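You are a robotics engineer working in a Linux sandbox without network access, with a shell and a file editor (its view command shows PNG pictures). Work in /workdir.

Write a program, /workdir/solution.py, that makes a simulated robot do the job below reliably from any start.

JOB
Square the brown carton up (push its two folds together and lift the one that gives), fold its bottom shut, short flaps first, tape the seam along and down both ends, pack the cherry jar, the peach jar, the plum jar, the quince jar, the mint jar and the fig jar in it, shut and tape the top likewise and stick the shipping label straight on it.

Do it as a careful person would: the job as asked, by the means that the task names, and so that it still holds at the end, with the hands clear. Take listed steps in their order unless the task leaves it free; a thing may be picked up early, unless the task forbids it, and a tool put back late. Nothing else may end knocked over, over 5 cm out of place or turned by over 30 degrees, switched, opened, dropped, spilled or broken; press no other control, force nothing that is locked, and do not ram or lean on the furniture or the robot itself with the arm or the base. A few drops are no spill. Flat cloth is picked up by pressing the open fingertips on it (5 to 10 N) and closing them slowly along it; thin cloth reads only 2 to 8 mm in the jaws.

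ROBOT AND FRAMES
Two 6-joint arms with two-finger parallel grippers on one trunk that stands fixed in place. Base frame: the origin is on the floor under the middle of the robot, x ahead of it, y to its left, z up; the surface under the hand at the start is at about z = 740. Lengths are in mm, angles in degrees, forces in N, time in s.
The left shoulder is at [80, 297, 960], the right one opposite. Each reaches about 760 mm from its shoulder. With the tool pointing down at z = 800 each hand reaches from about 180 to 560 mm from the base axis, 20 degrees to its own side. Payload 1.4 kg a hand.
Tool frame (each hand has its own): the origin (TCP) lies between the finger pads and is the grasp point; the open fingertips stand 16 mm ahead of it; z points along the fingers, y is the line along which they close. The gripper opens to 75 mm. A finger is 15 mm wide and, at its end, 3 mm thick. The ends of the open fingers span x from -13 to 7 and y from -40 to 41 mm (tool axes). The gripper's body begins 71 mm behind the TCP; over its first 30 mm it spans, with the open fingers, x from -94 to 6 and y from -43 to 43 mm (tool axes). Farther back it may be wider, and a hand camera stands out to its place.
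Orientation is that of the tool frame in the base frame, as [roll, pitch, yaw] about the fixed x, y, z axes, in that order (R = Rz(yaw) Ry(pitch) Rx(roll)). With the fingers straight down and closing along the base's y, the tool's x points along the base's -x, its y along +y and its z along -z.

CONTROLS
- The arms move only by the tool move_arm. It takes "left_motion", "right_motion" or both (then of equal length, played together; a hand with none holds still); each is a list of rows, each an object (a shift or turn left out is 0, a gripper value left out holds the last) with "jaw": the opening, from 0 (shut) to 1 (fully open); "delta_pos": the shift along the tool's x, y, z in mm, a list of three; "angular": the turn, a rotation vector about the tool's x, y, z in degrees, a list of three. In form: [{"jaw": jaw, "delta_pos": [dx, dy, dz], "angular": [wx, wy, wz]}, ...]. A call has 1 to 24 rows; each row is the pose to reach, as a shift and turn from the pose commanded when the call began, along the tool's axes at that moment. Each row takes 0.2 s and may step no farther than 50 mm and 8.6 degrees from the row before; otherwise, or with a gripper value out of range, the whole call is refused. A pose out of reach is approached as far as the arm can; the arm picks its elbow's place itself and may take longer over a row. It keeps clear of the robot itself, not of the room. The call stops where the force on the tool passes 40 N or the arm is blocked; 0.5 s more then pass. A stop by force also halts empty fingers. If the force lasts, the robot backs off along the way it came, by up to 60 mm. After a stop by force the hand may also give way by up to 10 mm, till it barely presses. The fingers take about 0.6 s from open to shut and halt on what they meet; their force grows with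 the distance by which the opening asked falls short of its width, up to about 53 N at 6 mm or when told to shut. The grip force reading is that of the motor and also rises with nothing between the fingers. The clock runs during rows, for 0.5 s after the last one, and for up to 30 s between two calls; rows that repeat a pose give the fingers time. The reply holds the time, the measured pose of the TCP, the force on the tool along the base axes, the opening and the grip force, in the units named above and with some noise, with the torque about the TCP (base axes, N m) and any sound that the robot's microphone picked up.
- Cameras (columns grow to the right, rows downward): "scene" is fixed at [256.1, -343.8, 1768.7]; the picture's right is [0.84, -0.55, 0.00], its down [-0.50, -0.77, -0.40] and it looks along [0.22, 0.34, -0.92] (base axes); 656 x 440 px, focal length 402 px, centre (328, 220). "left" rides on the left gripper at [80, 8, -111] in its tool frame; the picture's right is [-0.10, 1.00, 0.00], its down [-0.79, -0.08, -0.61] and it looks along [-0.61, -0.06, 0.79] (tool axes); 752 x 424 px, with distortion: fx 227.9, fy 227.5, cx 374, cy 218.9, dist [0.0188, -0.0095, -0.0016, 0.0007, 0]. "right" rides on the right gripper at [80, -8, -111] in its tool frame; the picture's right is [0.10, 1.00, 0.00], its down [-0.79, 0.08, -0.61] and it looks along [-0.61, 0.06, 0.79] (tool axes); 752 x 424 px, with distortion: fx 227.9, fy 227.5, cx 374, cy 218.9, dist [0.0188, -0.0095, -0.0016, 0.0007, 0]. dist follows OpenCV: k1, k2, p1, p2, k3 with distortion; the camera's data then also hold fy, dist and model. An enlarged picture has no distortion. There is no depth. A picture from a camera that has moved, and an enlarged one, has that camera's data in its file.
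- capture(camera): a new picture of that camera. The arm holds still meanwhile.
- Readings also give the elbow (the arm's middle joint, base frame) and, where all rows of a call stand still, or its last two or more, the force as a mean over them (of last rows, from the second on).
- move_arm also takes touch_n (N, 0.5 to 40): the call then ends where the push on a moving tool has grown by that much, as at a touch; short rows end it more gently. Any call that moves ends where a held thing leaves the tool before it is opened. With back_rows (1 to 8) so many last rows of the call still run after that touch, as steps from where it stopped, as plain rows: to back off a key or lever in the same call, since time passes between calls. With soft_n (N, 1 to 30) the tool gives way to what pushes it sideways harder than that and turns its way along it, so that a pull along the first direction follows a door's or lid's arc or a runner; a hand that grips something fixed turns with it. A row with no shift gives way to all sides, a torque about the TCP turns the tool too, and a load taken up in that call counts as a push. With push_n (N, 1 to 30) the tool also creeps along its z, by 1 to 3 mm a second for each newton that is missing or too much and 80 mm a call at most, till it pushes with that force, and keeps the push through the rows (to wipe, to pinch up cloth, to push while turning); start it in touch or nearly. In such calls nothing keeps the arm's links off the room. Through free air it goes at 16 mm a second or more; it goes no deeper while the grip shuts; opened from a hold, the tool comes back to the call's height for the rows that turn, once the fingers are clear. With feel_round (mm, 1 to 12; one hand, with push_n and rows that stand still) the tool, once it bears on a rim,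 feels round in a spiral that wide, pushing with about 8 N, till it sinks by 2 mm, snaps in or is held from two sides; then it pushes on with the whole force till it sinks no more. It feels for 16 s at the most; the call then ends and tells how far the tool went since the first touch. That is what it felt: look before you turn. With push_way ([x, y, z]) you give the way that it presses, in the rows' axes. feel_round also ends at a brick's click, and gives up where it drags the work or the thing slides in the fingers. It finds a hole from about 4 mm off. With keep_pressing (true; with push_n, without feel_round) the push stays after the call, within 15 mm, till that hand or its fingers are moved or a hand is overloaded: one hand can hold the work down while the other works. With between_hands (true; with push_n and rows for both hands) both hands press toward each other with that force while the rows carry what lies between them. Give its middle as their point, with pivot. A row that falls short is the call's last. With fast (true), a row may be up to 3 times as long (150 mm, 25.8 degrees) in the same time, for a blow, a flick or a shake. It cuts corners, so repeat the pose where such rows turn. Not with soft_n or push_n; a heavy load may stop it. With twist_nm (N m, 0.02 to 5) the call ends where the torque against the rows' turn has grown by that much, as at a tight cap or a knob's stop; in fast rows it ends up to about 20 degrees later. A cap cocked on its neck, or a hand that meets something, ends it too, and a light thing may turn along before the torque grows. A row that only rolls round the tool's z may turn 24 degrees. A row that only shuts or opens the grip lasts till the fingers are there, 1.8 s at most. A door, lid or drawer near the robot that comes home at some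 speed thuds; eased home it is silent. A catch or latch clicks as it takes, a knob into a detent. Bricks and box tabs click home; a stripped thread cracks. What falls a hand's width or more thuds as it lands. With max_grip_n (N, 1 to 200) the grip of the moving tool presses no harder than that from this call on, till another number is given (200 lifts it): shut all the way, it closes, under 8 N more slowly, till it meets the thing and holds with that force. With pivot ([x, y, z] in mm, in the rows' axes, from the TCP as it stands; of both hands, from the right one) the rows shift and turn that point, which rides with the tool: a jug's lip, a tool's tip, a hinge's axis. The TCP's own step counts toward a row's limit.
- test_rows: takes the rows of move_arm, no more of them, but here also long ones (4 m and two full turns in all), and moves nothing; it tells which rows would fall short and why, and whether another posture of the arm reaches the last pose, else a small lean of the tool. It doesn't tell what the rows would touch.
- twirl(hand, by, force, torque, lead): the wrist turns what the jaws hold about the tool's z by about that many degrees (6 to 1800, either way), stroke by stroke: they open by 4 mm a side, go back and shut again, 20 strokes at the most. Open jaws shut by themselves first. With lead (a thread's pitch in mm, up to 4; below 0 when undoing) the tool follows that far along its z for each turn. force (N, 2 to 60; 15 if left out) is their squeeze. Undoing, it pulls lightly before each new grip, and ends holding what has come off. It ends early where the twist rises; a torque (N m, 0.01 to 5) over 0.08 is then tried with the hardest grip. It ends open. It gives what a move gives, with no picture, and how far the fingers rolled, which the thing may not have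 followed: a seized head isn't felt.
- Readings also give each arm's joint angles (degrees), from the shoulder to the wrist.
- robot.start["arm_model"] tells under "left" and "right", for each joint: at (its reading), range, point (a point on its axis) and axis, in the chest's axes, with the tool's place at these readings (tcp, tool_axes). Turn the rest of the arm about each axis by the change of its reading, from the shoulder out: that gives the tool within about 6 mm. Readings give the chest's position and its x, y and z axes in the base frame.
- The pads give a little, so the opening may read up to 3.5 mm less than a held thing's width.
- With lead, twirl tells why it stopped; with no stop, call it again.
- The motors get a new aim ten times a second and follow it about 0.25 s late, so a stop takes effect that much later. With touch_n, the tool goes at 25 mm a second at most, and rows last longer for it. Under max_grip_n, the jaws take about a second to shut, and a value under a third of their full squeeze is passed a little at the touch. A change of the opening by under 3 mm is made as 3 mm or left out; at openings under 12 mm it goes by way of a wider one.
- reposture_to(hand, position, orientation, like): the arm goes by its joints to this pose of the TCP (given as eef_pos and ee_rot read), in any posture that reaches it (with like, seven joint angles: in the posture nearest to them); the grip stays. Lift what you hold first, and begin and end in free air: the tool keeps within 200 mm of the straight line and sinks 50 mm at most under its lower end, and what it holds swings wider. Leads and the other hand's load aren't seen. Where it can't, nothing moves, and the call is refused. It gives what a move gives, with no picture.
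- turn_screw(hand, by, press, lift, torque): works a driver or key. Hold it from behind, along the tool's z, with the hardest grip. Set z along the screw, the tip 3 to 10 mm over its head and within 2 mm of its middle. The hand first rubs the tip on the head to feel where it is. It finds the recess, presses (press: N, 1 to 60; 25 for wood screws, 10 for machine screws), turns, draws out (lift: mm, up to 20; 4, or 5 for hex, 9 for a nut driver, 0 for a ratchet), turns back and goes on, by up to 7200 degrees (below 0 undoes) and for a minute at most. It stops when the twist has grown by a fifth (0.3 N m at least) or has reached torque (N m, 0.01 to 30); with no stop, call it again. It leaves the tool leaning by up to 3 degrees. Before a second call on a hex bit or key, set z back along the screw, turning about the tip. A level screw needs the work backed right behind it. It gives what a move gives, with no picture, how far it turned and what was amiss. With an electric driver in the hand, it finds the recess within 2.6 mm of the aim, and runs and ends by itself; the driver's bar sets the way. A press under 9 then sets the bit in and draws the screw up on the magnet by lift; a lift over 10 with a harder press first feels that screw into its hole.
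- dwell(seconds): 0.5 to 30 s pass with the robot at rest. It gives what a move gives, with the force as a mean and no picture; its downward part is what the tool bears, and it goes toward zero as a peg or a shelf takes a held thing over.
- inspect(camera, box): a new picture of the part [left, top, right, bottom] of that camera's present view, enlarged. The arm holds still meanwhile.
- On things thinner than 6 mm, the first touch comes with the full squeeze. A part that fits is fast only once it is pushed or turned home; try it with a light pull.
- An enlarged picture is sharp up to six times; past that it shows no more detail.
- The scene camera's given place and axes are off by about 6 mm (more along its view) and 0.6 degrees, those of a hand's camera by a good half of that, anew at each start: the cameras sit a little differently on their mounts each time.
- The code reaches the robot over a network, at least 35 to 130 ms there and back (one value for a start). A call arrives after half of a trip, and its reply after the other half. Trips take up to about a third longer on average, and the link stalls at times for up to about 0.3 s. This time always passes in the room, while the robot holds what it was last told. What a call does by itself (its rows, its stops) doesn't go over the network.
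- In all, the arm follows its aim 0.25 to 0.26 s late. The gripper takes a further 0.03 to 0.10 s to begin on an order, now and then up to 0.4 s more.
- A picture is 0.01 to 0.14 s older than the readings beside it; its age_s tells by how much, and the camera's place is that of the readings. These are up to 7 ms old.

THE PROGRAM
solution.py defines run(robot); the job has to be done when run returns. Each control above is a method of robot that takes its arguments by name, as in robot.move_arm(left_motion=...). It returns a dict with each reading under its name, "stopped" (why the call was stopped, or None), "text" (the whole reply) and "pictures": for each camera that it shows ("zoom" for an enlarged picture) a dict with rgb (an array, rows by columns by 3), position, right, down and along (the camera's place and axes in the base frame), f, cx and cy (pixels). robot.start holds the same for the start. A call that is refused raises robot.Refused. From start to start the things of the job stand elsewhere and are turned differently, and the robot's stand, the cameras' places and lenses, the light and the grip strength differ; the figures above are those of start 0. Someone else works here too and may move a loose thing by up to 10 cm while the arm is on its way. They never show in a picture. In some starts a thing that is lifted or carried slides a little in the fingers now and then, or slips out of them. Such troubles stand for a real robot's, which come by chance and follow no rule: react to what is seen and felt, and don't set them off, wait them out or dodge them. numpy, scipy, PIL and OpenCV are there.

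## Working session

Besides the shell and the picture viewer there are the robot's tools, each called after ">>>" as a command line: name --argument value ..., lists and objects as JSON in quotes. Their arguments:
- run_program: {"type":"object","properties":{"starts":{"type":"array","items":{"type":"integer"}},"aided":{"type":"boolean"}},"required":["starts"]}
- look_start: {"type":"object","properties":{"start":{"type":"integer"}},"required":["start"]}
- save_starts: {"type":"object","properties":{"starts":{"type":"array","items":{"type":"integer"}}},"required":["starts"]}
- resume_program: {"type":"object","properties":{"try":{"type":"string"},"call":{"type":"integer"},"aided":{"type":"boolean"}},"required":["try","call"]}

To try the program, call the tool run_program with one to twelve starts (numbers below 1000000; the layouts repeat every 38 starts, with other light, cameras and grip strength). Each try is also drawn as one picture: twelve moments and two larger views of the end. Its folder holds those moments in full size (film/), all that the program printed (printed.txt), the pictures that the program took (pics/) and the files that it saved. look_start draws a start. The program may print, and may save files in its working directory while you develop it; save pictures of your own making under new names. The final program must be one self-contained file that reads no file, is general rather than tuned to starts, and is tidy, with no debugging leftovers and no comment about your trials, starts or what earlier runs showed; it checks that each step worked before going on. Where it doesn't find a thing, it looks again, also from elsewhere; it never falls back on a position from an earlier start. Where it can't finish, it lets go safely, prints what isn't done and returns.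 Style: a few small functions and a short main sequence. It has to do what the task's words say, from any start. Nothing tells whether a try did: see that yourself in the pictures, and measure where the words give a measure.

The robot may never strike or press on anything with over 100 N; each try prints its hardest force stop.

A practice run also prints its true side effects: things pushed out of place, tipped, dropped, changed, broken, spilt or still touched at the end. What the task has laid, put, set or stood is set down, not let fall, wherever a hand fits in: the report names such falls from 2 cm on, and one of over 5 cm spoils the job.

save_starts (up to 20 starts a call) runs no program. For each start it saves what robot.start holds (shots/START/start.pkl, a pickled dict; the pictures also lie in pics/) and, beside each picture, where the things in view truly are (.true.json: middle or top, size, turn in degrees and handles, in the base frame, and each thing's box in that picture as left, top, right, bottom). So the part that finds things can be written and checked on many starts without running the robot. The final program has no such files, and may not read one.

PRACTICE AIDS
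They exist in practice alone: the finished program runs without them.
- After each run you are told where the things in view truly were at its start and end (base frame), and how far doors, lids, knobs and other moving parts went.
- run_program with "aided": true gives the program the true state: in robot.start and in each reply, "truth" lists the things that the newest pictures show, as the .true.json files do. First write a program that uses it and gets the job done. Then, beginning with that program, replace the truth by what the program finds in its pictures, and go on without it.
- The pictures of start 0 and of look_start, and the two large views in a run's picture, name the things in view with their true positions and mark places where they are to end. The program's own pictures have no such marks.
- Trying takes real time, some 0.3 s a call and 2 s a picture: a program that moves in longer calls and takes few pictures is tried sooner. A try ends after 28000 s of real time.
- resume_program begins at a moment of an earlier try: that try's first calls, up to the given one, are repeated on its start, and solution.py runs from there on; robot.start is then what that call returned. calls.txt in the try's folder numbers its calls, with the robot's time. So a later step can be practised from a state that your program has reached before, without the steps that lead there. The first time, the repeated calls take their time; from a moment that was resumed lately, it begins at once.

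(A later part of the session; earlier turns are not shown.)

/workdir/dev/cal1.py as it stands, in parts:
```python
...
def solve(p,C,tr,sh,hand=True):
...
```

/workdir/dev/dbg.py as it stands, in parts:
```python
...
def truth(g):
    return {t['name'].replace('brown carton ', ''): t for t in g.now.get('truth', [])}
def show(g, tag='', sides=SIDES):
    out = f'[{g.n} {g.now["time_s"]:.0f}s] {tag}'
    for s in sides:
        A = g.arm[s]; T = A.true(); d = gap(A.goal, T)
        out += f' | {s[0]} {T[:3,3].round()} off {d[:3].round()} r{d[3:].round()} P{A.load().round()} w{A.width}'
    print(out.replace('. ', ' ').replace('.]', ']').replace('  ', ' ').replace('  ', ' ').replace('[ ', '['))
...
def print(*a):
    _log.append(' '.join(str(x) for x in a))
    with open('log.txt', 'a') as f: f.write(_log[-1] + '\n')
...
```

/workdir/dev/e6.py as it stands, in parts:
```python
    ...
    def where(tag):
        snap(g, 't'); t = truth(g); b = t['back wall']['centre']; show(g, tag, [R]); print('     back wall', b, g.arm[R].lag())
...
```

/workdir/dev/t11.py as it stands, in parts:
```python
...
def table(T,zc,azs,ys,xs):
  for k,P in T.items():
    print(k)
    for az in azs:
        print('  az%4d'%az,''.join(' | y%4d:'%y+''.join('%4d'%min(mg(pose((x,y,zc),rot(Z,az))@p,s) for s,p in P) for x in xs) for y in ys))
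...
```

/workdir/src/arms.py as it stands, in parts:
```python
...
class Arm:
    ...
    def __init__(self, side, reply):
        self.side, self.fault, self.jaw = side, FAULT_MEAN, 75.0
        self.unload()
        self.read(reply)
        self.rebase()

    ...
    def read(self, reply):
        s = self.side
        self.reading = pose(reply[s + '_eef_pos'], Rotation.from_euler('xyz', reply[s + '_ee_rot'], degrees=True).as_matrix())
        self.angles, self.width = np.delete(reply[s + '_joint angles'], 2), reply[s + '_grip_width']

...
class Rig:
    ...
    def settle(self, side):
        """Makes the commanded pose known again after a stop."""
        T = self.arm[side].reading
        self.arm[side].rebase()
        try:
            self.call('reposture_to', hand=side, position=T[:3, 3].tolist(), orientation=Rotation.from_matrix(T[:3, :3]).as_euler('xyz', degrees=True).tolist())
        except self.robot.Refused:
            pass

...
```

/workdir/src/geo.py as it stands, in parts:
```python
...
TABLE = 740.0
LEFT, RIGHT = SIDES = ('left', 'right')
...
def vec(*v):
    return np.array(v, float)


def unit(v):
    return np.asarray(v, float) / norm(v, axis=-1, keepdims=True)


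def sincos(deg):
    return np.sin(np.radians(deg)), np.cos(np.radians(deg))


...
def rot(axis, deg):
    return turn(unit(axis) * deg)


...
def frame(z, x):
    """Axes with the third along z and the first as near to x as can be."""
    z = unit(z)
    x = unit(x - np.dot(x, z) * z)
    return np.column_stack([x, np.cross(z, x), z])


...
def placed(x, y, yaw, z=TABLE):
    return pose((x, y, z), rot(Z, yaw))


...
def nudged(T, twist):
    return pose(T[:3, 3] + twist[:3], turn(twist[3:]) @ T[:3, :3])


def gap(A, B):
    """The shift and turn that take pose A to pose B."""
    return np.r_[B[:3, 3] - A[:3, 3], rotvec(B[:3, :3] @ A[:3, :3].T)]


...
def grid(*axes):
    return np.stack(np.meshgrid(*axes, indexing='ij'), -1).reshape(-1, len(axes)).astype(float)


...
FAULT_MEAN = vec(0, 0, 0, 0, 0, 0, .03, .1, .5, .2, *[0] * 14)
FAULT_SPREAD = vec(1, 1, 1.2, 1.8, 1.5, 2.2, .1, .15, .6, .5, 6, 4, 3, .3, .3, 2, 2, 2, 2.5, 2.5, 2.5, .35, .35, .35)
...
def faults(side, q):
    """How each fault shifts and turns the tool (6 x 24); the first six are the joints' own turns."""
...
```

View /workdir/pics/a.png

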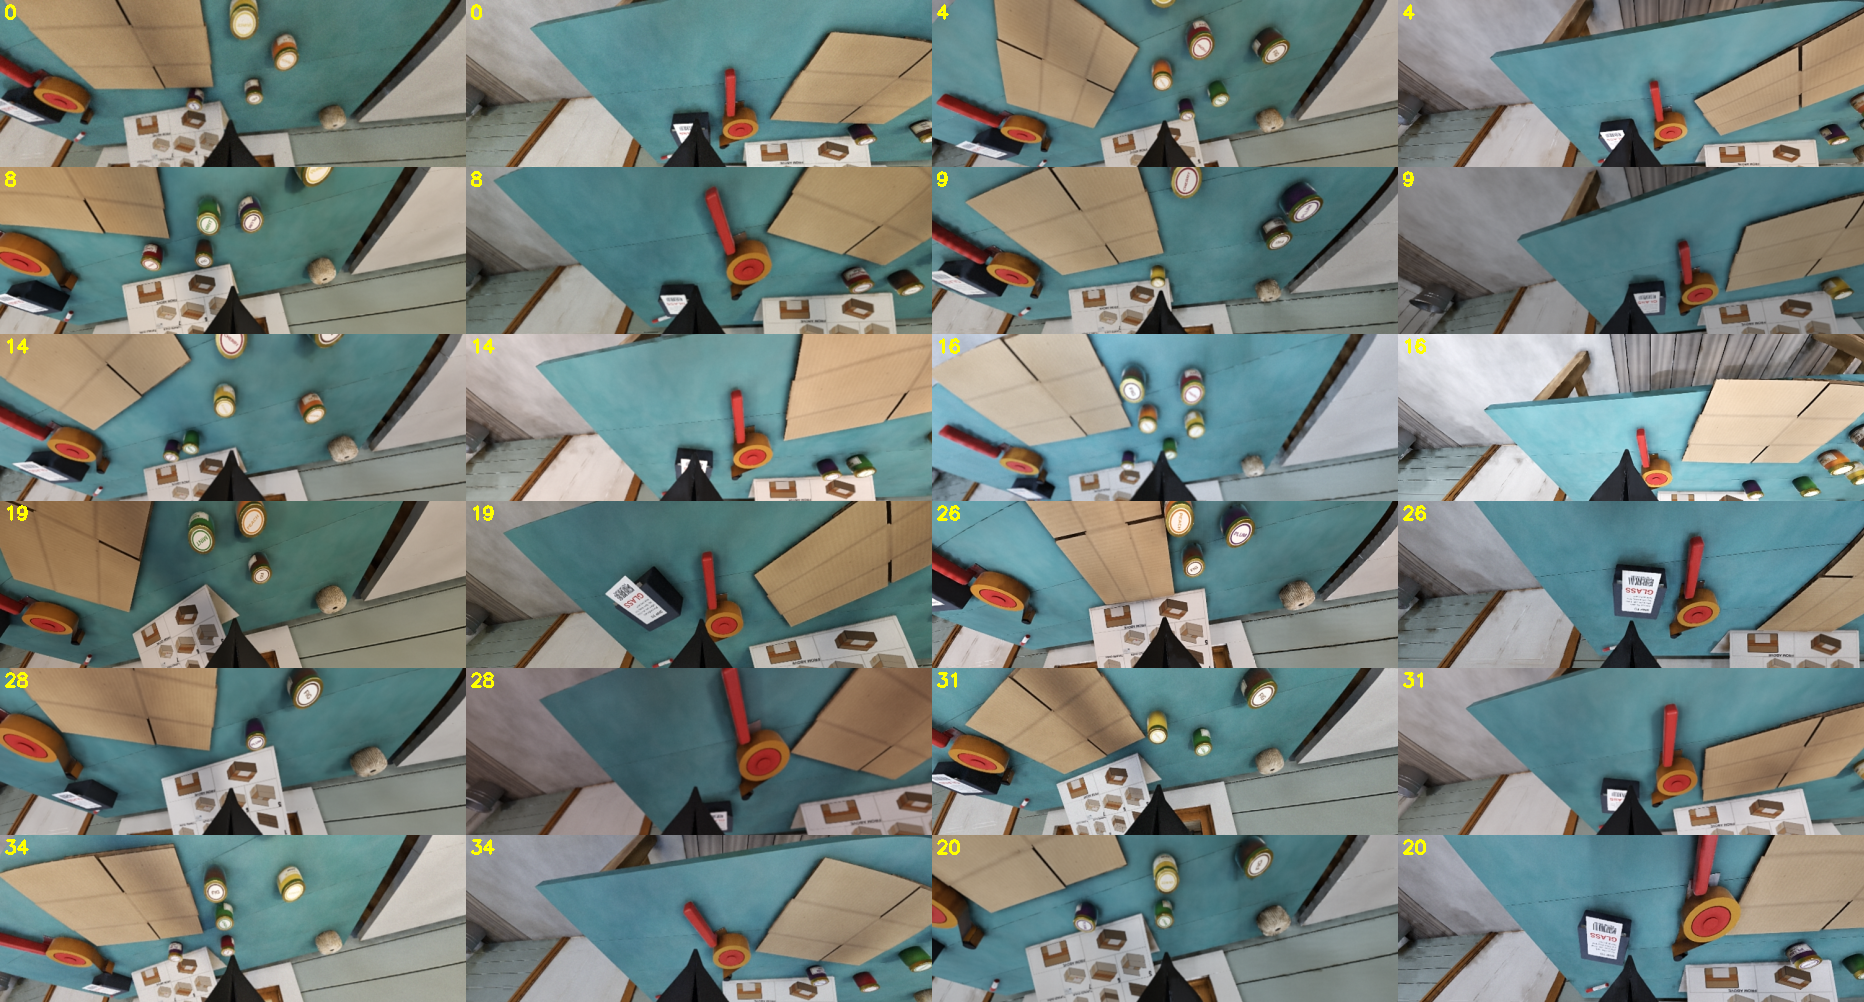

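```bash
cd /workdir/src; cat > sight.py <<'E'


# ---------------------------------------------------------------- seeing

TEAL = vec(72, 130, 138)
JITTER = vec(1, 1, 1, 0.25, 0.25, 0.25)
# Finger and body of a hand as corners in tool axes; a finger's y counts from its pad.
FINGER = np.array([(x, y, z) for x, t, z in ((7, 3, 16), (-11, 3, 16), (9, 9, -12), (-45, 9, -20), (9, 24, -55), (-90, 24, -55)) for y in (0, t)], float)
PALM = np.vstack([grid((-94, 8), (-50, 50), (-52, -90)), grid((-75, -13), (-32, 32), (-190,))])
CAMERA = grid((62, 108), (-24, 24), (-105, -150))


def hand_parts(width):
    return [(FINGER + (0, width / 2, 0)) * (1, k, 1) for k in (1, -1)] + [PALM, CAMERA]


class View:
    """A hand camera's picture, undistorted and balanced on the table's colour, and where it was taken from."""

    def __init__(self, arm, other, picture):
        self.arm, self.faults, self.shake = arm, faults(arm.side, arm.angles), np.zeros(6)
        self.tool = nudged(arm.reading, self.faults[:, :6] @ arm.slack())
        axes = frame(picture['along'], picture['right'])
        self.mount = inv(arm.reading) @ pose(picture['position'], axes)
        self.lens = np.array([[picture['f'], 0, picture['cx']], [0, picture.get('fy', picture['f']), picture['cy']], [0, 0, 1]])
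        maps = cv2.initUndistortRectifyMap(self.lens, picture.get('dist'), None, self.lens, picture['rgb'].shape[1::-1], cv2.CV_32F)
        rgb = cv2.GaussianBlur(cv2.remap(picture['rgb'].astype('f4'), *maps, cv2.INTER_CUBIC, borderMode=cv2.BORDER_REPLICATE), (0, 0), 0.6)
        self.clear = self.unhidden(rgb.shape[:2], other)
        teal = rgb[self.clear & (rgb[..., 1:].min(-1) > 1.3 * rgb[..., 0] + 8) & (np.ptp(rgb[..., 1:], axis=-1) < 0.3 * rgb[..., 1])]
        if len(teal) > 8000:
            arm.gain = TEAL / np.median(teal, axis=0)
        self.rgb = rgb * arm.gain.astype('f4')
        self.tints = tints(*self.rgb.transpose(2, 0, 1))

    def unhidden(self, shape, other):
        """Which pixels neither the hand's own parts nor the other hand cover."""
        own = [at(self.camera() @ inv(self.mount), part) for part in hand_parts(self.arm.width)[:3]]
        hidden = np.zeros(shape, np.uint8)
        for part in own + [at(other.true(), part) for part in hand_parts(other.width)]:
            pixels, depth = self.project(part)
            if depth.min() > 5:
                cv2.fillConvexPoly(hidden, cv2.convexHull(pixels.astype(np.int32)), 1)
        hidden[[0, -1]] = hidden[:, [0, -1]] = 1
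        return cv2.dilate(hidden, np.ones((9, 9))) == 0

    def camera(self, twist=0):
        return nudged(self.tool, self.faults @ self.arm.fault + self.shake + twist) @ self.mount

    def project(self, points, twist=0):
        local = at(inv(self.camera(twist)), points) @ self.lens.T
        return local[..., :2] / np.maximum(local[..., 2:], 1), local[..., 2]

    def sample(self, image, points):
        """The image's values at these points of the room, and whether each is in view."""
        pixels, depth = self.project(points)
        u, v = np.moveaxis(np.clip(pixels + 0.5, 0, np.array(self.clear.shape[::-1]) - 1).astype(int), -1, 0)
        return image[v, u], self.clear[v, u] & (depth > 20)


def tints(r, g, b):
    """For each colour a map from -1 (surely not) to 1 (surely so)."""
    total = r + g + b + 20
    warm, red = (r - b) / total, (r - g) / total
    scores = {'card': np.minimum((warm - 0.045) / 0.05, (0.2 - red) / 0.04), 'red': (red - 0.22) / 0.08,
              'white': (np.minimum(np.minimum(r, g), b) - 125) / 45, 'teal': np.minimum((-warm - 0.07) / 0.04, (-red - 0.06) / 0.04)}
    return {name: np.clip(score, -1, 1) for name, score in scores.items()}


def normals(faces):
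    return unit(np.cross(faces[:, 1] - faces[:, 0], faces[:, 2] - faces[:, 1]))


def covering(faces, eye, points):
    """Where on the sight line from the eye (0) to each point (1) the nearest face lies; inf if there is none."""
    rays, corners, n = (points - eye).T, faces - eye, normals(faces)
    sides = np.cross(corners, np.roll(corners, -1, 1)) @ rays
    share = (n * corners[:, 0]).sum(1)[:, None] / np.minimum(n @ rays, -1e-9)
    return np.where((sides <= 0).all(1), share, np.inf).min(0)


class Outline:
    """Points on the edges of a thing that a view should show, each with the direction across its edge."""

    def __init__(self, view, thing, state, spacing):
        faces, self.thing, self.eye = thing.faces(state), thing, view.camera()[:3, 3]
        n, ends = normals(faces), np.roll(faces, -1, 1)
        lengths = norm(ends - faces, axis=2)
        lit = ((self.eye - faces[:, 0]) * n).sum(1) > 0
        lit &= (lengths.min(1) > 4) | (n[:, 2] > 0.5)
        counts = (np.round(lengths / spacing + 0.2) * lit[:, None]).astype(int).ravel()
        self.face, self.corner = np.divmod(np.repeat(np.arange(len(counts)), counts), faces.shape[1])
        self.share = np.concatenate([(np.arange(c) + 0.5) / max(c, 1) for c in counts])[:, None]
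        self.faces, self.points = faces[lit], self.at(faces)
        self.across = unit(np.cross((ends - faces)[self.face, self.corner], self.eye - self.points))
        self.shown = self.cover(-0.2) > 0.985
        self.rim = np.isinf(self.cover(0.5))

    def at(self, faces):
        return (1 - self.share) * faces[self.face, self.corner] + self.share * np.roll(faces, -1, 1)[self.face, self.corner]

    def cover(self, offset):
        return covering(self.faces, self.eye, self.points + offset * self.across) if len(self.points) else np.zeros(0)

    def probes(self, offset):
        """Pairs of points just inside and just outside the thing's rim."""
        good = self.rim & np.isfinite(self.cover(-offset)) & np.isinf(self.cover(offset))
        return (self.points + np.multiply.outer((-offset, offset), self.across))[:, good]


def contrast(views, thing, state, shifts, offset):
    """For each shift (x, y, yaw) of the thing: how many of its rim's probes the views bear out, and how many they show."""
    s, c = sincos(shifts[:, 2])
    moves = np.zeros((len(shifts), 4, 4), 'f4')
    moves[:, :2, :2], moves[:, :2, 3], moves[:, 2, 2] = np.moveaxis([[c, -s], [s, c]], -1, 0), shifts[:, :2] + state[:2], 1
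    borne = shown = np.zeros(len(shifts))
    for view in views:
        probes = Outline(view, thing, state, max(10, 2 * offset)).probes(offset) - (*state[:2], 0)
        (inner, seen), (outer, also) = [view.sample(view.tints[thing.colour], at(moves, p)) for p in probes]
        borne, shown = borne + (seen * also * (inner - outer) / 2).sum(1), shown + (seen * also).sum(1)
    return borne, shown


def edges(view, outline, reach):
    """Finds the picture's edge within reach pixels of each point: which are in view, which were found, where, and their normals."""
    start, depth = view.project(outline.points)
    normal = unit(view.project(outline.points + 0.1 * outline.across)[0] - start + 1e-9)
    steps = np.arange(-reach - 3, reach + 3.01, 0.25)
    u, v = np.moveaxis(start[:, None] + steps[:, None] * normal[:, None], -1, 0).astype('f4')
    profile, tint, clear = [cv2.remap(image, u, v, cv2.INTER_LINEAR) for image in (view.rgb, view.tints[outline.thing.colour], view.clear.astype('f4'))]
    slope = norm(gaussian_filter1d(profile, 2, axis=1, order=1), axis=2) * 4
    fits = (np.roll(tint, 6, 1) > -0.3) & (~outline.rim[:, None] | (np.roll(tint, 6, 1) > np.roll(tint, -6, 1) - 0.2))
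    peaks = (slope >= np.roll(slope, 1, 1)) & (slope > np.roll(slope, -1, 1)) & (np.abs(steps) <= reach) & fits
    best = (slope * peaks * np.exp(-(steps / reach) ** 2)).argmax(1)
    seen = outline.shown & (depth > 30) & (clear[:, len(steps) // 2] > 0.9)
    return seen, seen & ((slope * peaks * clear)[np.arange(len(best)), best] > 9), start + steps[best, None] * normal, normal


def refine(view, thing, doubt, reaches=(6, 4, 3, 2, 2)):
    """Fits the thing's state, and the arms' faults as far as doubt (the covariance of both) allows, to the view's edges.

    Returns the change of state and faults, its covariance, and the share of the rim that lies on an edge.
    """
    n, first = len(thing.state), 24 * SIDES.index(view.arm.side)
    prior, twisting = block_diag(doubt, np.diag(JITTER ** 2)), np.zeros((6, n + 54))
    twisting[:, n + first:n + first + 24], twisting[:, -6:] = view.faults, np.eye(6)
    x, after, support = np.zeros(n + 54), prior, 0.0
    for reach in reaches:
        view.shake, state = twisting @ x, thing.state + x[:n]
        outline = Outline(view, thing, state, 7)
        if not outline.shown.any():
            break
        seen, found, target, normal = edges(view, outline, reach)

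        def miss(points, twist=0):
            return ((target - view.project(points, twist)[0]) * normal).sum(1)[found]

        error = miss(outline.points)
        J = np.array([error - miss(outline.points, d) for d in 0.01 * np.eye(6)]).T @ twisting / 0.01
        for k in np.flatnonzero(doubt.diagonal()[:n]):
            J[:, k] = (error - miss(outline.at(thing.faces(state + 0.01 * np.eye(n)[k])))) / 0.01
        dx = np.zeros_like(x)
        for scale in (reach, reach / 2, reach / 4):
            weight = np.where(outline.rim[found], 1.0, 0.3) / (1 + ((error - J @ dx) / scale) ** 2) / max(1, scale)
            after = np.linalg.solve(np.eye(len(x)) + prior @ (J.T * weight) @ J, prior)
            dx = after @ (J.T * weight) @ (error + J @ x) - x
        x = x + dx
        support = (outline.rim[found] & (np.abs(error - J @ dx) < 1.2)).sum() / max((seen & outline.rim).sum(), thing.fewest)
    view.shake = np.zeros(6)
    return x[:-6], after[:-6, :-6], support
E
cat > things.py <<'E'


# ---------------------------------------------------------------- the things

CARD, FLAP, LID = 3.5, 75.3, 61.0
BOX_SIDES = np.array([(0, 1, 3, 2), (4, 6, 7, 5), (0, 4, 5, 1), (2, 3, 7, 6), (0, 2, 6, 4), (1, 5, 7, 3)])
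UNIT_BOX = grid((0, 1), (0, 1), (0, 1))


def disc(x, y, z, radius):
    s, c = sincos(np.arange(0, 360, 30))
    return np.column_stack([x + 1.035 * radius * c, y + 1.035 * radius * s, z + 0 * s])


def panel(a, b, c):
    """The parallelogram with the corners a, b, c, counter-clockwise, as a ring of twelve points like a disc's."""
    corners = np.array([a, b, c, vec(*a) + c - b], float)
    return np.concatenate([p + np.outer((0, 1 / 3, 2 / 3), q - p) for p, q in zip(corners, np.roll(corners, -1, 0))])[np.r_[2:12, 0, 1]]


class Thing:
    """Something rigid on the table, known by faces of one colour. Its state is x, y and yaw."""

    def __init__(self, colour, shape, state=(0, 0, 0), fewest=12):
        self.colour, self.shape, self.state, self.fewest = colour, np.array(shape, float), vec(*state), fewest

    def faces(self, state):
        return at(placed(*state[:3]), self.shape)

    def pose(self):
        return placed(*self.state[:3])


class Carton:
    """The carton. Its own axes: x along the seam, z along the tube. Walls and flaps count -y, +x, +y, -x.

    Its state is x, y, yaw, the walls' corner angle, and how far the four flaps at +z and the four at -z are bent in.
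    """
    colour, fewest = 'card', 40
    LYING = np.column_stack([Y, Z, X])

    def __init__(self, state=(0, 0, 0, 178, *[0] * 8), lying=True):
        self.state, self.lying = vec(*state), lying

    def slabs(self, state):
        """The corners of the twelve panels in the carton's own axes."""
        s, c = sincos(state[3])
        slant, slabs = 75 * vec(c, s, 0), []
        corners = [-110 * X - slant, 110 * X - slant, 110 * X + slant, -110 * X + slant]
        for k, (a, b) in enumerate(zip(corners, corners[1:] + corners[:1])):
            along, hinge = unit(b - a), 42 if k % 2 else 46
            out = np.cross(along, Z)
            slabs.append((a + WALL_IN * along - hinge * Z, b - a - 2 * WALL_IN * along, 2 * hinge * Z, CARD * out))
            for end, bend in ((1, state[4 + k]), (-1, state[8 + k])):
                s, c = sincos(bend)
                start, span = (a + FLAP_IN[k % 2] * along, b - a - 2 * FLAP_IN[k % 2] * along) if end > 0 else (b - FLAP_IN[k % 2] * along, a - b + 2 * FLAP_IN[k % 2] * along)
                slabs.append((start + end * hinge * Z, span, FLAP * (end * c * Z - s * out), CARD * (c * out + end * s * Z)))
        slabs = np.array(slabs)
        return slabs[:, :1] + UNIT_BOX @ slabs[:, 1:]

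    def pose(self, state=None):
        """Where the carton's own axes lie as it rests on the table."""
        state = self.state if state is None else state
        R = rot(Z, state[2]) @ (self.LYING if self.lying else np.eye(3))
        height = CARD + 75 * sincos(state[3])[0] if self.lying else 46 + (FLAP if state[8] < 45 else 1.2)
        return pose((state[0], state[1], TABLE + height), R)

    def faces(self, state):
        slabs = self.slabs(state)[3 if self.state[3] > 172 else 0:9 if self.state[3] > 172 else 12]
        return at(self.pose(state), slabs[:, BOX_SIDES].reshape(-1, 4, 3))

WALL_IN = 1.0; FLAP_IN = [2.0, 2.8]
E
sed -i 's/^from scipy.ndimage import.*/from scipy.linalg import block_diag\nfrom scipy.ndimage import gaussian_filter1d/' geo.py
sed -i 's/        self.side, self.fault, self.jaw = side, FAULT_MEAN, 75.0/        self.side, self.fault, self.jaw, self.gain = side, FAULT_MEAN, 75.0, np.ones(3)/' arms.py
cat > off.py <<'E'
import pickle,sys,time
for _f in ('geo','arms','sight','things'): exec(compile(open(f'/workdir/src/{_f}.py').read(),_f+'.py','exec'))
np.set_printoptions(precision=1,suppress=True,linewidth=200)
STARTS=(0,4,8,9,14,16,19,20,26,28,31,34)
class Stub:
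    def __init__(s,side): s.side,s.fault,s.gain=side,FAULT_MEAN.copy(),np.ones(3); s.width=0
    def slack(s): return s._slack
    def true(s): return s.reading
def load(st):
    V=pickle.load(open(f'/workdir/runs/058_start{st}/views.pkl','rb')); arms={s:Stub(s) for s in SIDES}; views=[]; tr={}
    home={v['side']:v['reading'] for v in V[:2]}
    for v in V:
        for s in SIDES: arms[s].reading=home[s]
        a=arms[v['side']]; a.reading,a.angles,a._slack,a.width=v['reading'],v['angles'],v['slack'],v['width']
        p=dict(v['pic']); p['rgb']=cv2.imdecode(p['rgb'],1)
        views.append(View(a,arms[LEFT if a.side==RIGHT else RIGHT],p))
        for t in v['truth']: tr[t['name']]=t
    return arms,views,tr
def draw(view,things=(),reach=2,scale=1):
    im=np.clip(view.rgb[:,:,::-1]*np.where(view.clear,1,.6)[...,None],0,255).astype(np.uint8); im=cv2.resize(im,None,fx=scale,fy=scale,interpolation=cv2.INTER_CUBIC)
    for t in things:
        o=Outline(view,t,t.state,7)
        if not o.shown.any(): continue
        seen,found,target,normal=edges(view,o,reach); u=view.project(o.points)[0]
        for k in np.flatnonzero(seen):
            cv2.circle(im,tuple(np.round((u[k]+.5)*scale-.5).astype(int).tolist()),1 if scale>1 else 0,((0,255,0) if o.rim[k] else (255,255,0)) if found[k] else (255,0,255),-1)
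    return im
def mont(ims,cols,sc=1):
    ims=[cv2.resize(i,None,fx=sc,fy=sc,interpolation=cv2.INTER_AREA) for i in ims]
    while len(ims)%cols: ims.append(ims[0]*0)
    cv2.imwrite('/workdir/pics/a.png',np.vstack([np.hstack(ims[i:i+cols]) for i in range(0,len(ims),cols)]))
def flat_truth(tr):
    t=tr['brown carton']; p=vec(*t['centre'][:2]); yaw=t['yaw']+90
    s,c=sincos(yaw); return vec(*(p-75*vec(-s,c)),yaw)
E
cat > t3.py <<'E'
exec(open('off.py').read())
for st in STARTS:
    arms,views,tr=load(st); c=Carton((420,30,0,178,*[0]*8)); t0=time.time()
    sh=grid(np.arange(-180,200,14),np.arange(-180,200,14),np.arange(-90,90,5)); b,n=contrast(views[:2],c,c.state,sh,14); k=b.argmax()
    c.state[:3]+=sh[k]; print(st,c.state[:3],flat_truth(tr),b[k].round(),n[k],round(time.time()-t0,1),[a.gain*10 for a in arms.values()])
mont([draw(v,[c],6) for v in views[:4]],2)
E
python3 t3.py
```

```text
0 [450.  18. -15.] [472.    1.1 -10. ] 44.0 81.0 0.5 [array([ 8.7, 10.2, 11.1]), array([7.9, 9.2, 9.5])]
4 [478. -24.  35.] [479.  -16.4  35. ] 34.0 85.0 0.3 [array([ 8.9, 10.7, 10.9]), array([7.3, 8.9, 8.8])]
8 [324. -52. -25.] [339.3 -38.  -25. ] 62.0 70.0 0.3 [array([ 9.2, 10.8, 11.7]), array([ 9.7, 10.6, 10.9])]
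9 [492.  32.   5.] [511.9  40.1   3. ] 39.0 78.0 0.3 [array([ 8.6, 10.1, 10.4]), array([ 9.5, 11.1, 11. ])]
14 [352. -38.  15.] [346.3 -20.6  11. ] 39.0 74.0 0.4 [array([ 8.1,  9.8, 10.2]), array([6.6, 8.2, 8.5])]
16 [464. -52. -10.] [452.2 -53.6  -6. ] 17.0 73.0 0.5 [array([7.1, 8.3, 8. ]), array([5.3, 6.6, 6.6])]
19 [366. -52.  35.] [367.9 -54.2  34. ] 65.0 76.0 0.5 [array([ 9.7, 11.6, 12.7]), array([10.4, 11.9, 12.5])]
20 [324.  32.   0.] [330.7  16.   -1. ] 39.0 69.0 0.5 [array([ 9.1, 10.4, 10.5]), array([8.1, 9.3, 9. ])]
26 [450. 144.  85.] [478.6 129.2  84. ] 29.0 69.0 0.4 [array([7.7, 9.4, 9.7]), array([8.5, 9.5, 9.2])]
28 [408.  60. -25.] [403.8  39.8 -28. ] 58.0 77.0 0.5 [array([ 8.4, 10. , 10.3]), array([11.5, 14. , 13.9])]
31 [492. -38.  15.] [520.  -27.9  10. ] 31.0 77.0 0.3 [array([ 8.6,  9.9, 10.1]), array([ 8.5, 10. , 10. ])]
34 [450. -66. -15.] [476.1 -42.7 -17. ] 26.0 74.0 0.3 [array([7.2, 8.7, 8.9]), array([8.3, 9.8, 9.5])]
```

View /workdir/pics/a.png

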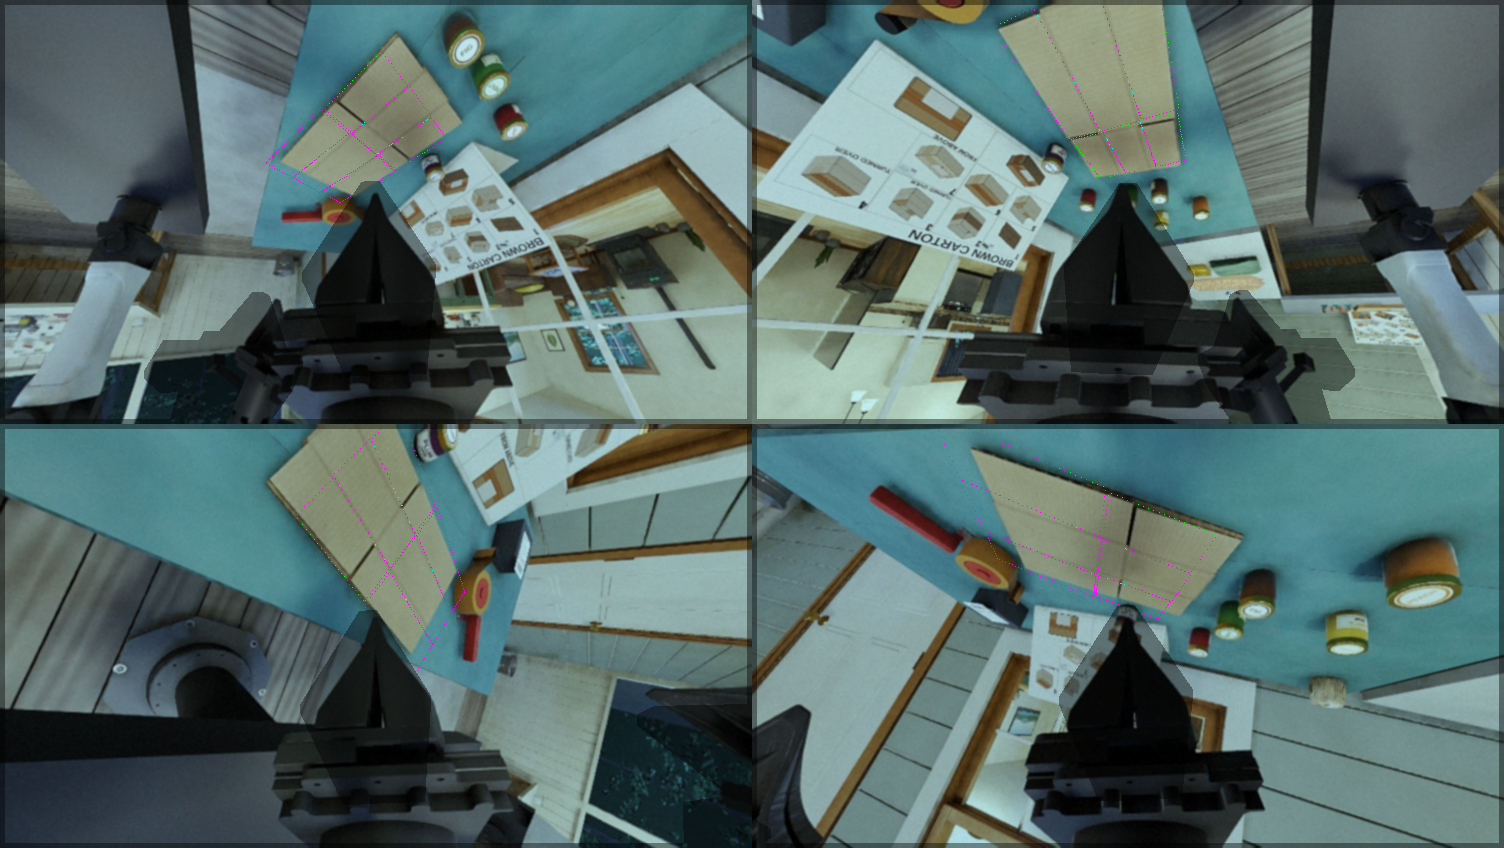

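```bash
cd /workdir/src; python3 - <<'E'
s=open('sight.py').read()
s=s.replace("TEAL = vec(72, 130, 138)","TEAL = vec(80, 126, 134)")
s=s.replace("""            if depth.min() > 5:
                cv2.fillConvexPoly(hidden, cv2.convexHull(pixels.astype(np.int32)), 1)""","""            if (depth > 20).sum() > 2:
                cv2.fillConvexPoly(hidden, cv2.convexHull(pixels[depth > 20].astype(np.int32)), 1)""")
s=s.replace("def refine(view, thing, doubt, reaches=(6, 4, 3, 2, 2)):","def refine(view, thing, doubt, shake=0, reaches=(6, 4, 3, 2, 2)):")
s=s.replace("""    x, after, support = np.zeros(n + 54), prior, 0.0
""","""    x, after, support = np.r_[np.zeros(n + 48), shake + np.zeros(6)], prior, 0.0
""")
s+='''

def search(views, thing, radius, swing, step):
    """The shift (x, y, yaw) within these bounds that lays the thing's rim best on the views."""
    size = np.ptp(thing.faces(thing.state).reshape(-1, 3), axis=0).max()
    steps = vec(step, step, np.degrees(2 * step / size))
    shifts = grid(*[s * np.arange(-(r // s), r // s + 1) for r, s in zip((radius, radius, swing), steps)])
    borne, shown = contrast(views, thing, thing.state, shifts, step)
    return shifts[(borne - 0.3 * shown - 0.05 * norm(shifts / steps, axis=1)).argmax()]
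'''
open('sight.py','w').write(s)
E
cat > t4.py <<'E'
exec(open('off.py').read())
def calibrate(arms,views,c,log=False):
    doubt=np.diag(np.r_[30,30,10,np.zeros(9),FAULT_SPREAD,FAULT_SPREAD]**2)
    first=True; out=[]
    for v in views:
        sh=search([v],c,45,10,9); B=placed(*c.state[:3])@inv(placed(*(c.state[:3]+sh)))
        T=v.camera()@inv(v.mount); shake=gap(T,B@T)
        fits=[]
        for flip in ((0,180) if first else (0,)):
            c.state[2]+=flip; fits.append(refine(v,c,doubt,shake,(12,8,5,3,2,2))+(c.state.copy(),))
        x,after,sup,c.state=max(fits,key=lambda f:f[2])
        chi=x@np.linalg.pinv(doubt,1e-9)@x
        out.append('%.2f/%.0f'%(sup,chi)+(str([round(float(f[2]),2) for f in fits]) if first else ''))
        if sup>.45:
            first=False; doubt=after; c.state+=x[:12]
            for k,s in enumerate(SIDES): arms[s].fault=arms[s].fault+x[12+24*k:36+24*k]
    if log: print(' '.join(out))
    return doubt
if __name__=='__main__':
  for st in STARTS:
    arms,views,tr=load(st); c=Carton((420,30,0,178,*[0]*8)); t0=time.time()
    c.state[:3]+=search(views[:1],c,200,90,14)
    calibrate(arms,views,c,True); print(st,c.state[:3],flat_truth(tr),round(time.time()-t0,1))
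    if st==16: mont([draw(views[k],[c],2) for k in (0,4,6,14,17,18)],2)
E
python3 t4.py
```

```text
0.84/5[0.84, 0.52] 0.82/3 0.86/1 0.90/3 0.86/2 0.85/4 0.84/2 0.81/1 0.89/3 0.82/1 0.88/2 0.78/1 0.88/1 0.86/3 0.86/2 0.82/1 0.89/4 0.83/3 0.90/5 0.88/1 0.96/4 0.84/0
0 [472.5   0.8 -10.2] [472.    1.1 -10. ] 2.5
0.83/2[0.83, 0.42] 0.82/2 0.76/7 0.55/5 0.79/5 0.77/1 0.83/1 0.78/1 0.69/1 0.75/2 0.81/1 0.85/1 0.85/1 0.81/7 0.58/13 0.66/2 0.78/4 0.64/11 0.58/3 0.84/1 0.83/2 0.75/1
4 [474.8  -9.9  35.1] [479.  -16.4  35. ] 1.5
0.91/1[0.91, 0.46] 0.90/3 0.85/1 0.83/2 0.77/2 0.74/1 0.87/2 0.82/2 0.86/5 0.78/1 0.50/2 0.73/2 0.81/3 0.81/8 0.78/2 0.75/2 0.85/3 0.86/7 0.87/3 0.90/1 0.00/0 0.81/1
8 [341.3 -39.6 -24.5] [339.3 -38.  -25. ] 1.6
0.84/1[0.84, 0.52] 0.85/14 0.65/3 0.85/2 0.75/2 0.76/2 0.80/4 0.68/1 0.73/3 0.84/1 0.79/3 0.72/1 0.81/3 0.89/7 0.86/1 0.75/2 0.82/1 0.78/1 0.80/2 0.86/1 0.93/3 0.68/1
9 [513.3  41.8   3.3] [511.9  40.1   3. ] 2.6
0.82/1[0.82, 0.51] 0.83/2 0.73/6 0.63/6 0.71/2 0.59/1 0.81/1 0.74/2 0.77/2 0.73/1 0.68/1 0.61/2 0.76/2 0.75/1 0.63/3 0.64/2 0.83/4 0.71/2 0.85/10 0.81/2 0.65/2 0.58/1
14 [338.8 -17.5  11.4] [346.3 -20.6  11. ] 1.8
0.42/1[0.42, 0.36] 0.54/7[0.54, 0.44] 0.26/3 0.22/4 0.14/2 0.23/2 0.47/6 0.23/11 0.21/2 0.29/6 0.39/5 0.34/6 0.34/2 0.17/10 0.27/6 0.57/6 0.60/5 0.45/7 0.42/4 0.42/4 0.22/5 0.29/4
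16 [440.3 -52.5  -4.6] [452.2 -53.6  -6. ] 1.7
0.91/1[0.91, 0.43] 0.88/3 0.90/8 0.86/2 0.78/2 0.82/3 0.86/1 0.95/2 0.87/2 0.84/1 0.50/2 0.82/4 0.87/3 0.86/7 0.64/10 0.83/3 0.84/7 0.78/1 0.90/1 0.87/1 0.76/1 0.78/1
19 [359.  -52.6  33.6] [367.9 -54.2  34. ] 2.3
0.89/5[0.89, 0.51] 0.88/2 0.79/3 0.82/0 0.83/1 0.68/2 0.86/1 0.75/1 0.82/4 0.94/2 0.57/1 0.60/2 0.90/6 0.65/6 0.72/1 0.76/5 0.92/4 0.85/2 0.79/6 0.83/1 0.53/3 0.71/3
20 [324.8  13.5  -2. ] [330.7  16.   -1. ] 2.6
0.81/4[0.81, 0.55] 0.91/6 0.77/8 0.77/4 0.82/2 0.72/1 0.64/7 0.77/3 0.64/5 0.71/2 0.87/3 0.66/3 0.88/4 0.85/4 0.85/2 0.74/1 0.89/1 0.78/2 0.68/6 0.86/2 0.95/1 0.91/1
26 [485.2 130.2  84.8] [478.6 129.2  84. ] 2.3
0.83/2[0.83, 0.56] 0.82/6 0.85/8 0.85/10 0.83/4 0.83/6 0.86/6 0.81/2 0.86/4 0.81/2 0.82/2 0.85/2 0.83/9 0.83/3 0.77/4 0.78/9 0.89/1 0.84/3 0.75/3 0.82/1 0.20/2 0.79/2
28 [399.6  35.1 -29.3] [403.8  39.8 -28. ] 2.4
0.64/21[0.38, 0.64] 0.46/15 0.44/60 0.48/29 0.44/104 0.39/26 0.50/38 0.62/22 0.56/6 0.28/51 0.53/29 0.18/13 0.16/25 0.43/88 0.59/22 0.46/7 0.31/20 0.55/9 0.49/55 0.24/61 0.03/3 0.36/66
31 [514.5  50.1 187.9] [520.  -27.9  10. ] 2.3
0.68/4[0.68, 0.56] 0.86/5 0.60/2 0.60/4 0.84/35 0.69/5 0.84/9 0.81/2 0.77/2 0.60/1 0.56/2 0.74/0 0.73/6 0.62/7 0.80/1 0.71/2 0.88/4 0.65/1 0.71/4 0.85/1 0.87/4 0.82/1
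34 [476.2 -45.5 -17.4] [476.1 -42.7 -17. ] 2.6
```

View /workdir/pics/a.png

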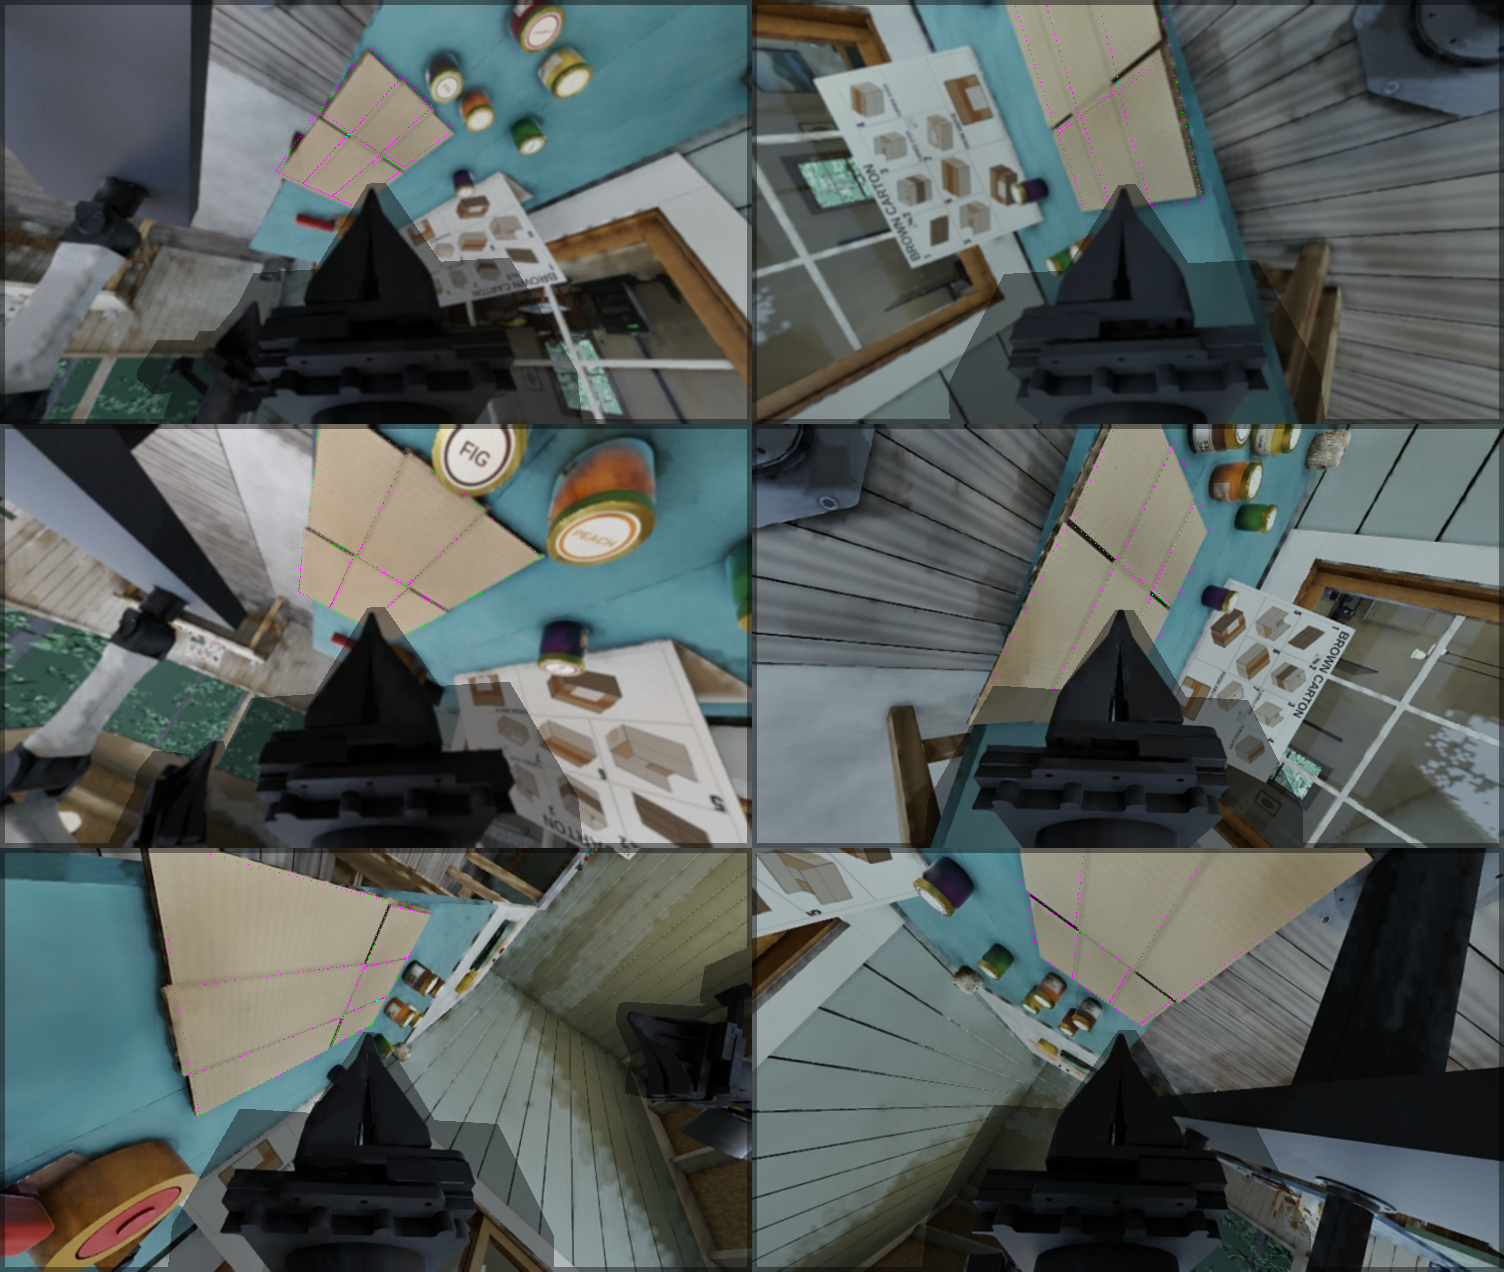

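```bash
cd /workdir/src; cat > t5.py <<'E'
__name__='x'; exec(open('t4.py').read())
for st in STARTS:
    arms,views,tr=load(st); c=Carton((*flat_truth(tr),178,*[0]*8))
    calibrate(arms,views,c)
    P=at(placed(*c.state[:3]),grid(np.arange(-100,100,10),np.arange(-170,170,10),[12]))
    for side,vs in ((LEFT,views[2:12]),(RIGHT,views[12:])):
        out=[]
        for v in vs:
            rgb,ok=v.sample(v.rgb,P)
            if ok.sum()>50: m=np.median(rgb[ok],0); out.append([*m,100*(m[0]-m[2])/(m.sum()+20),100*(m[0]-m[1])/(m.sum()+20)])
        out=np.array(out); print(st,side[0],out[:,:3].mean(0).round(),'warm',out[:,3].min().round(),out[:,3].max().round(),'red',out[:,4].min().round(),out[:,4].max().round(),end=' | ' if side==LEFT else '\n')
arms,views,tr=load(16)
cv2.imwrite('../pics/a.png',np.vstack([np.hstack([cv2.resize(views[k].rgb[y:y+60,x:x+100,::-1].clip(0,255).astype('u1'),None,fx=7,fy=7,interpolation=0) for k,x,y in r]) for r in (((4,400,130),(17,140,120)),((14,380,120),(6,470,90)))]))
E
python3 t5.py
```

```text
0 l [174. 147. 115.] warm 12.0 15.0 red 5.0 7.0 | 0 r [165. 140. 108.] warm 12.0 14.0 red 5.0 7.0
4 l [165. 147. 118.] warm 9.0 12.0 red 3.0 5.0 | 4 r [152. 135. 108.] warm 8.0 12.0 red 3.0 5.0
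8 l [191. 156. 117.] warm 14.0 17.0 red 6.0 9.0 | 8 r [175. 141. 106.] warm 14.0 17.0 red 6.0 8.0
9 l [164. 147. 119.] warm 8.0 11.0 red 3.0 5.0 | 9 r [154. 137. 110.] warm 9.0 12.0 red 3.0 5.0
14 l [163. 145. 117.] warm 9.0 13.0 red 3.0 6.0 | 14 r [157. 139. 112.] warm 9.0 12.0 red 4.0 5.0
16 l [157. 150. 131.] warm 4.0 8.0 red -0.0 3.0 | 16 r [145. 141. 123.] warm 4.0 7.0 red 0.0 2.0
19 l [216. 173. 127.] warm 15.0 18.0 red 7.0 9.0 | 19 r [194. 158. 118.] warm 13.0 17.0 red 7.0 8.0
20 l [186. 161. 129.] warm 10.0 14.0 red 4.0 7.0 | 20 r [180. 158. 127.] warm 10.0 14.0 red 3.0 6.0
26 l [163. 141. 110.] warm 10.0 15.0 red 3.0 6.0 | 26 r [164. 139. 107.] warm 10.0 16.0 red 3.0 8.0
28 l [175. 144. 110.] warm 13.0 16.0 red 5.0 8.0 | 28 r [190. 152. 113.] warm 15.0 17.0 red 8.0 9.0
31 l [174. 148. 115.] warm 12.0 14.0 red 4.0 7.0 | 31 r [154. 130. 100.] warm 12.0 15.0 red 5.0 8.0
34 l [166. 150. 122.] warm 8.0 12.0 red 2.0 5.0 | 34 r [153. 138. 112.] warm 7.0 12.0 red 3.0 5.0
```

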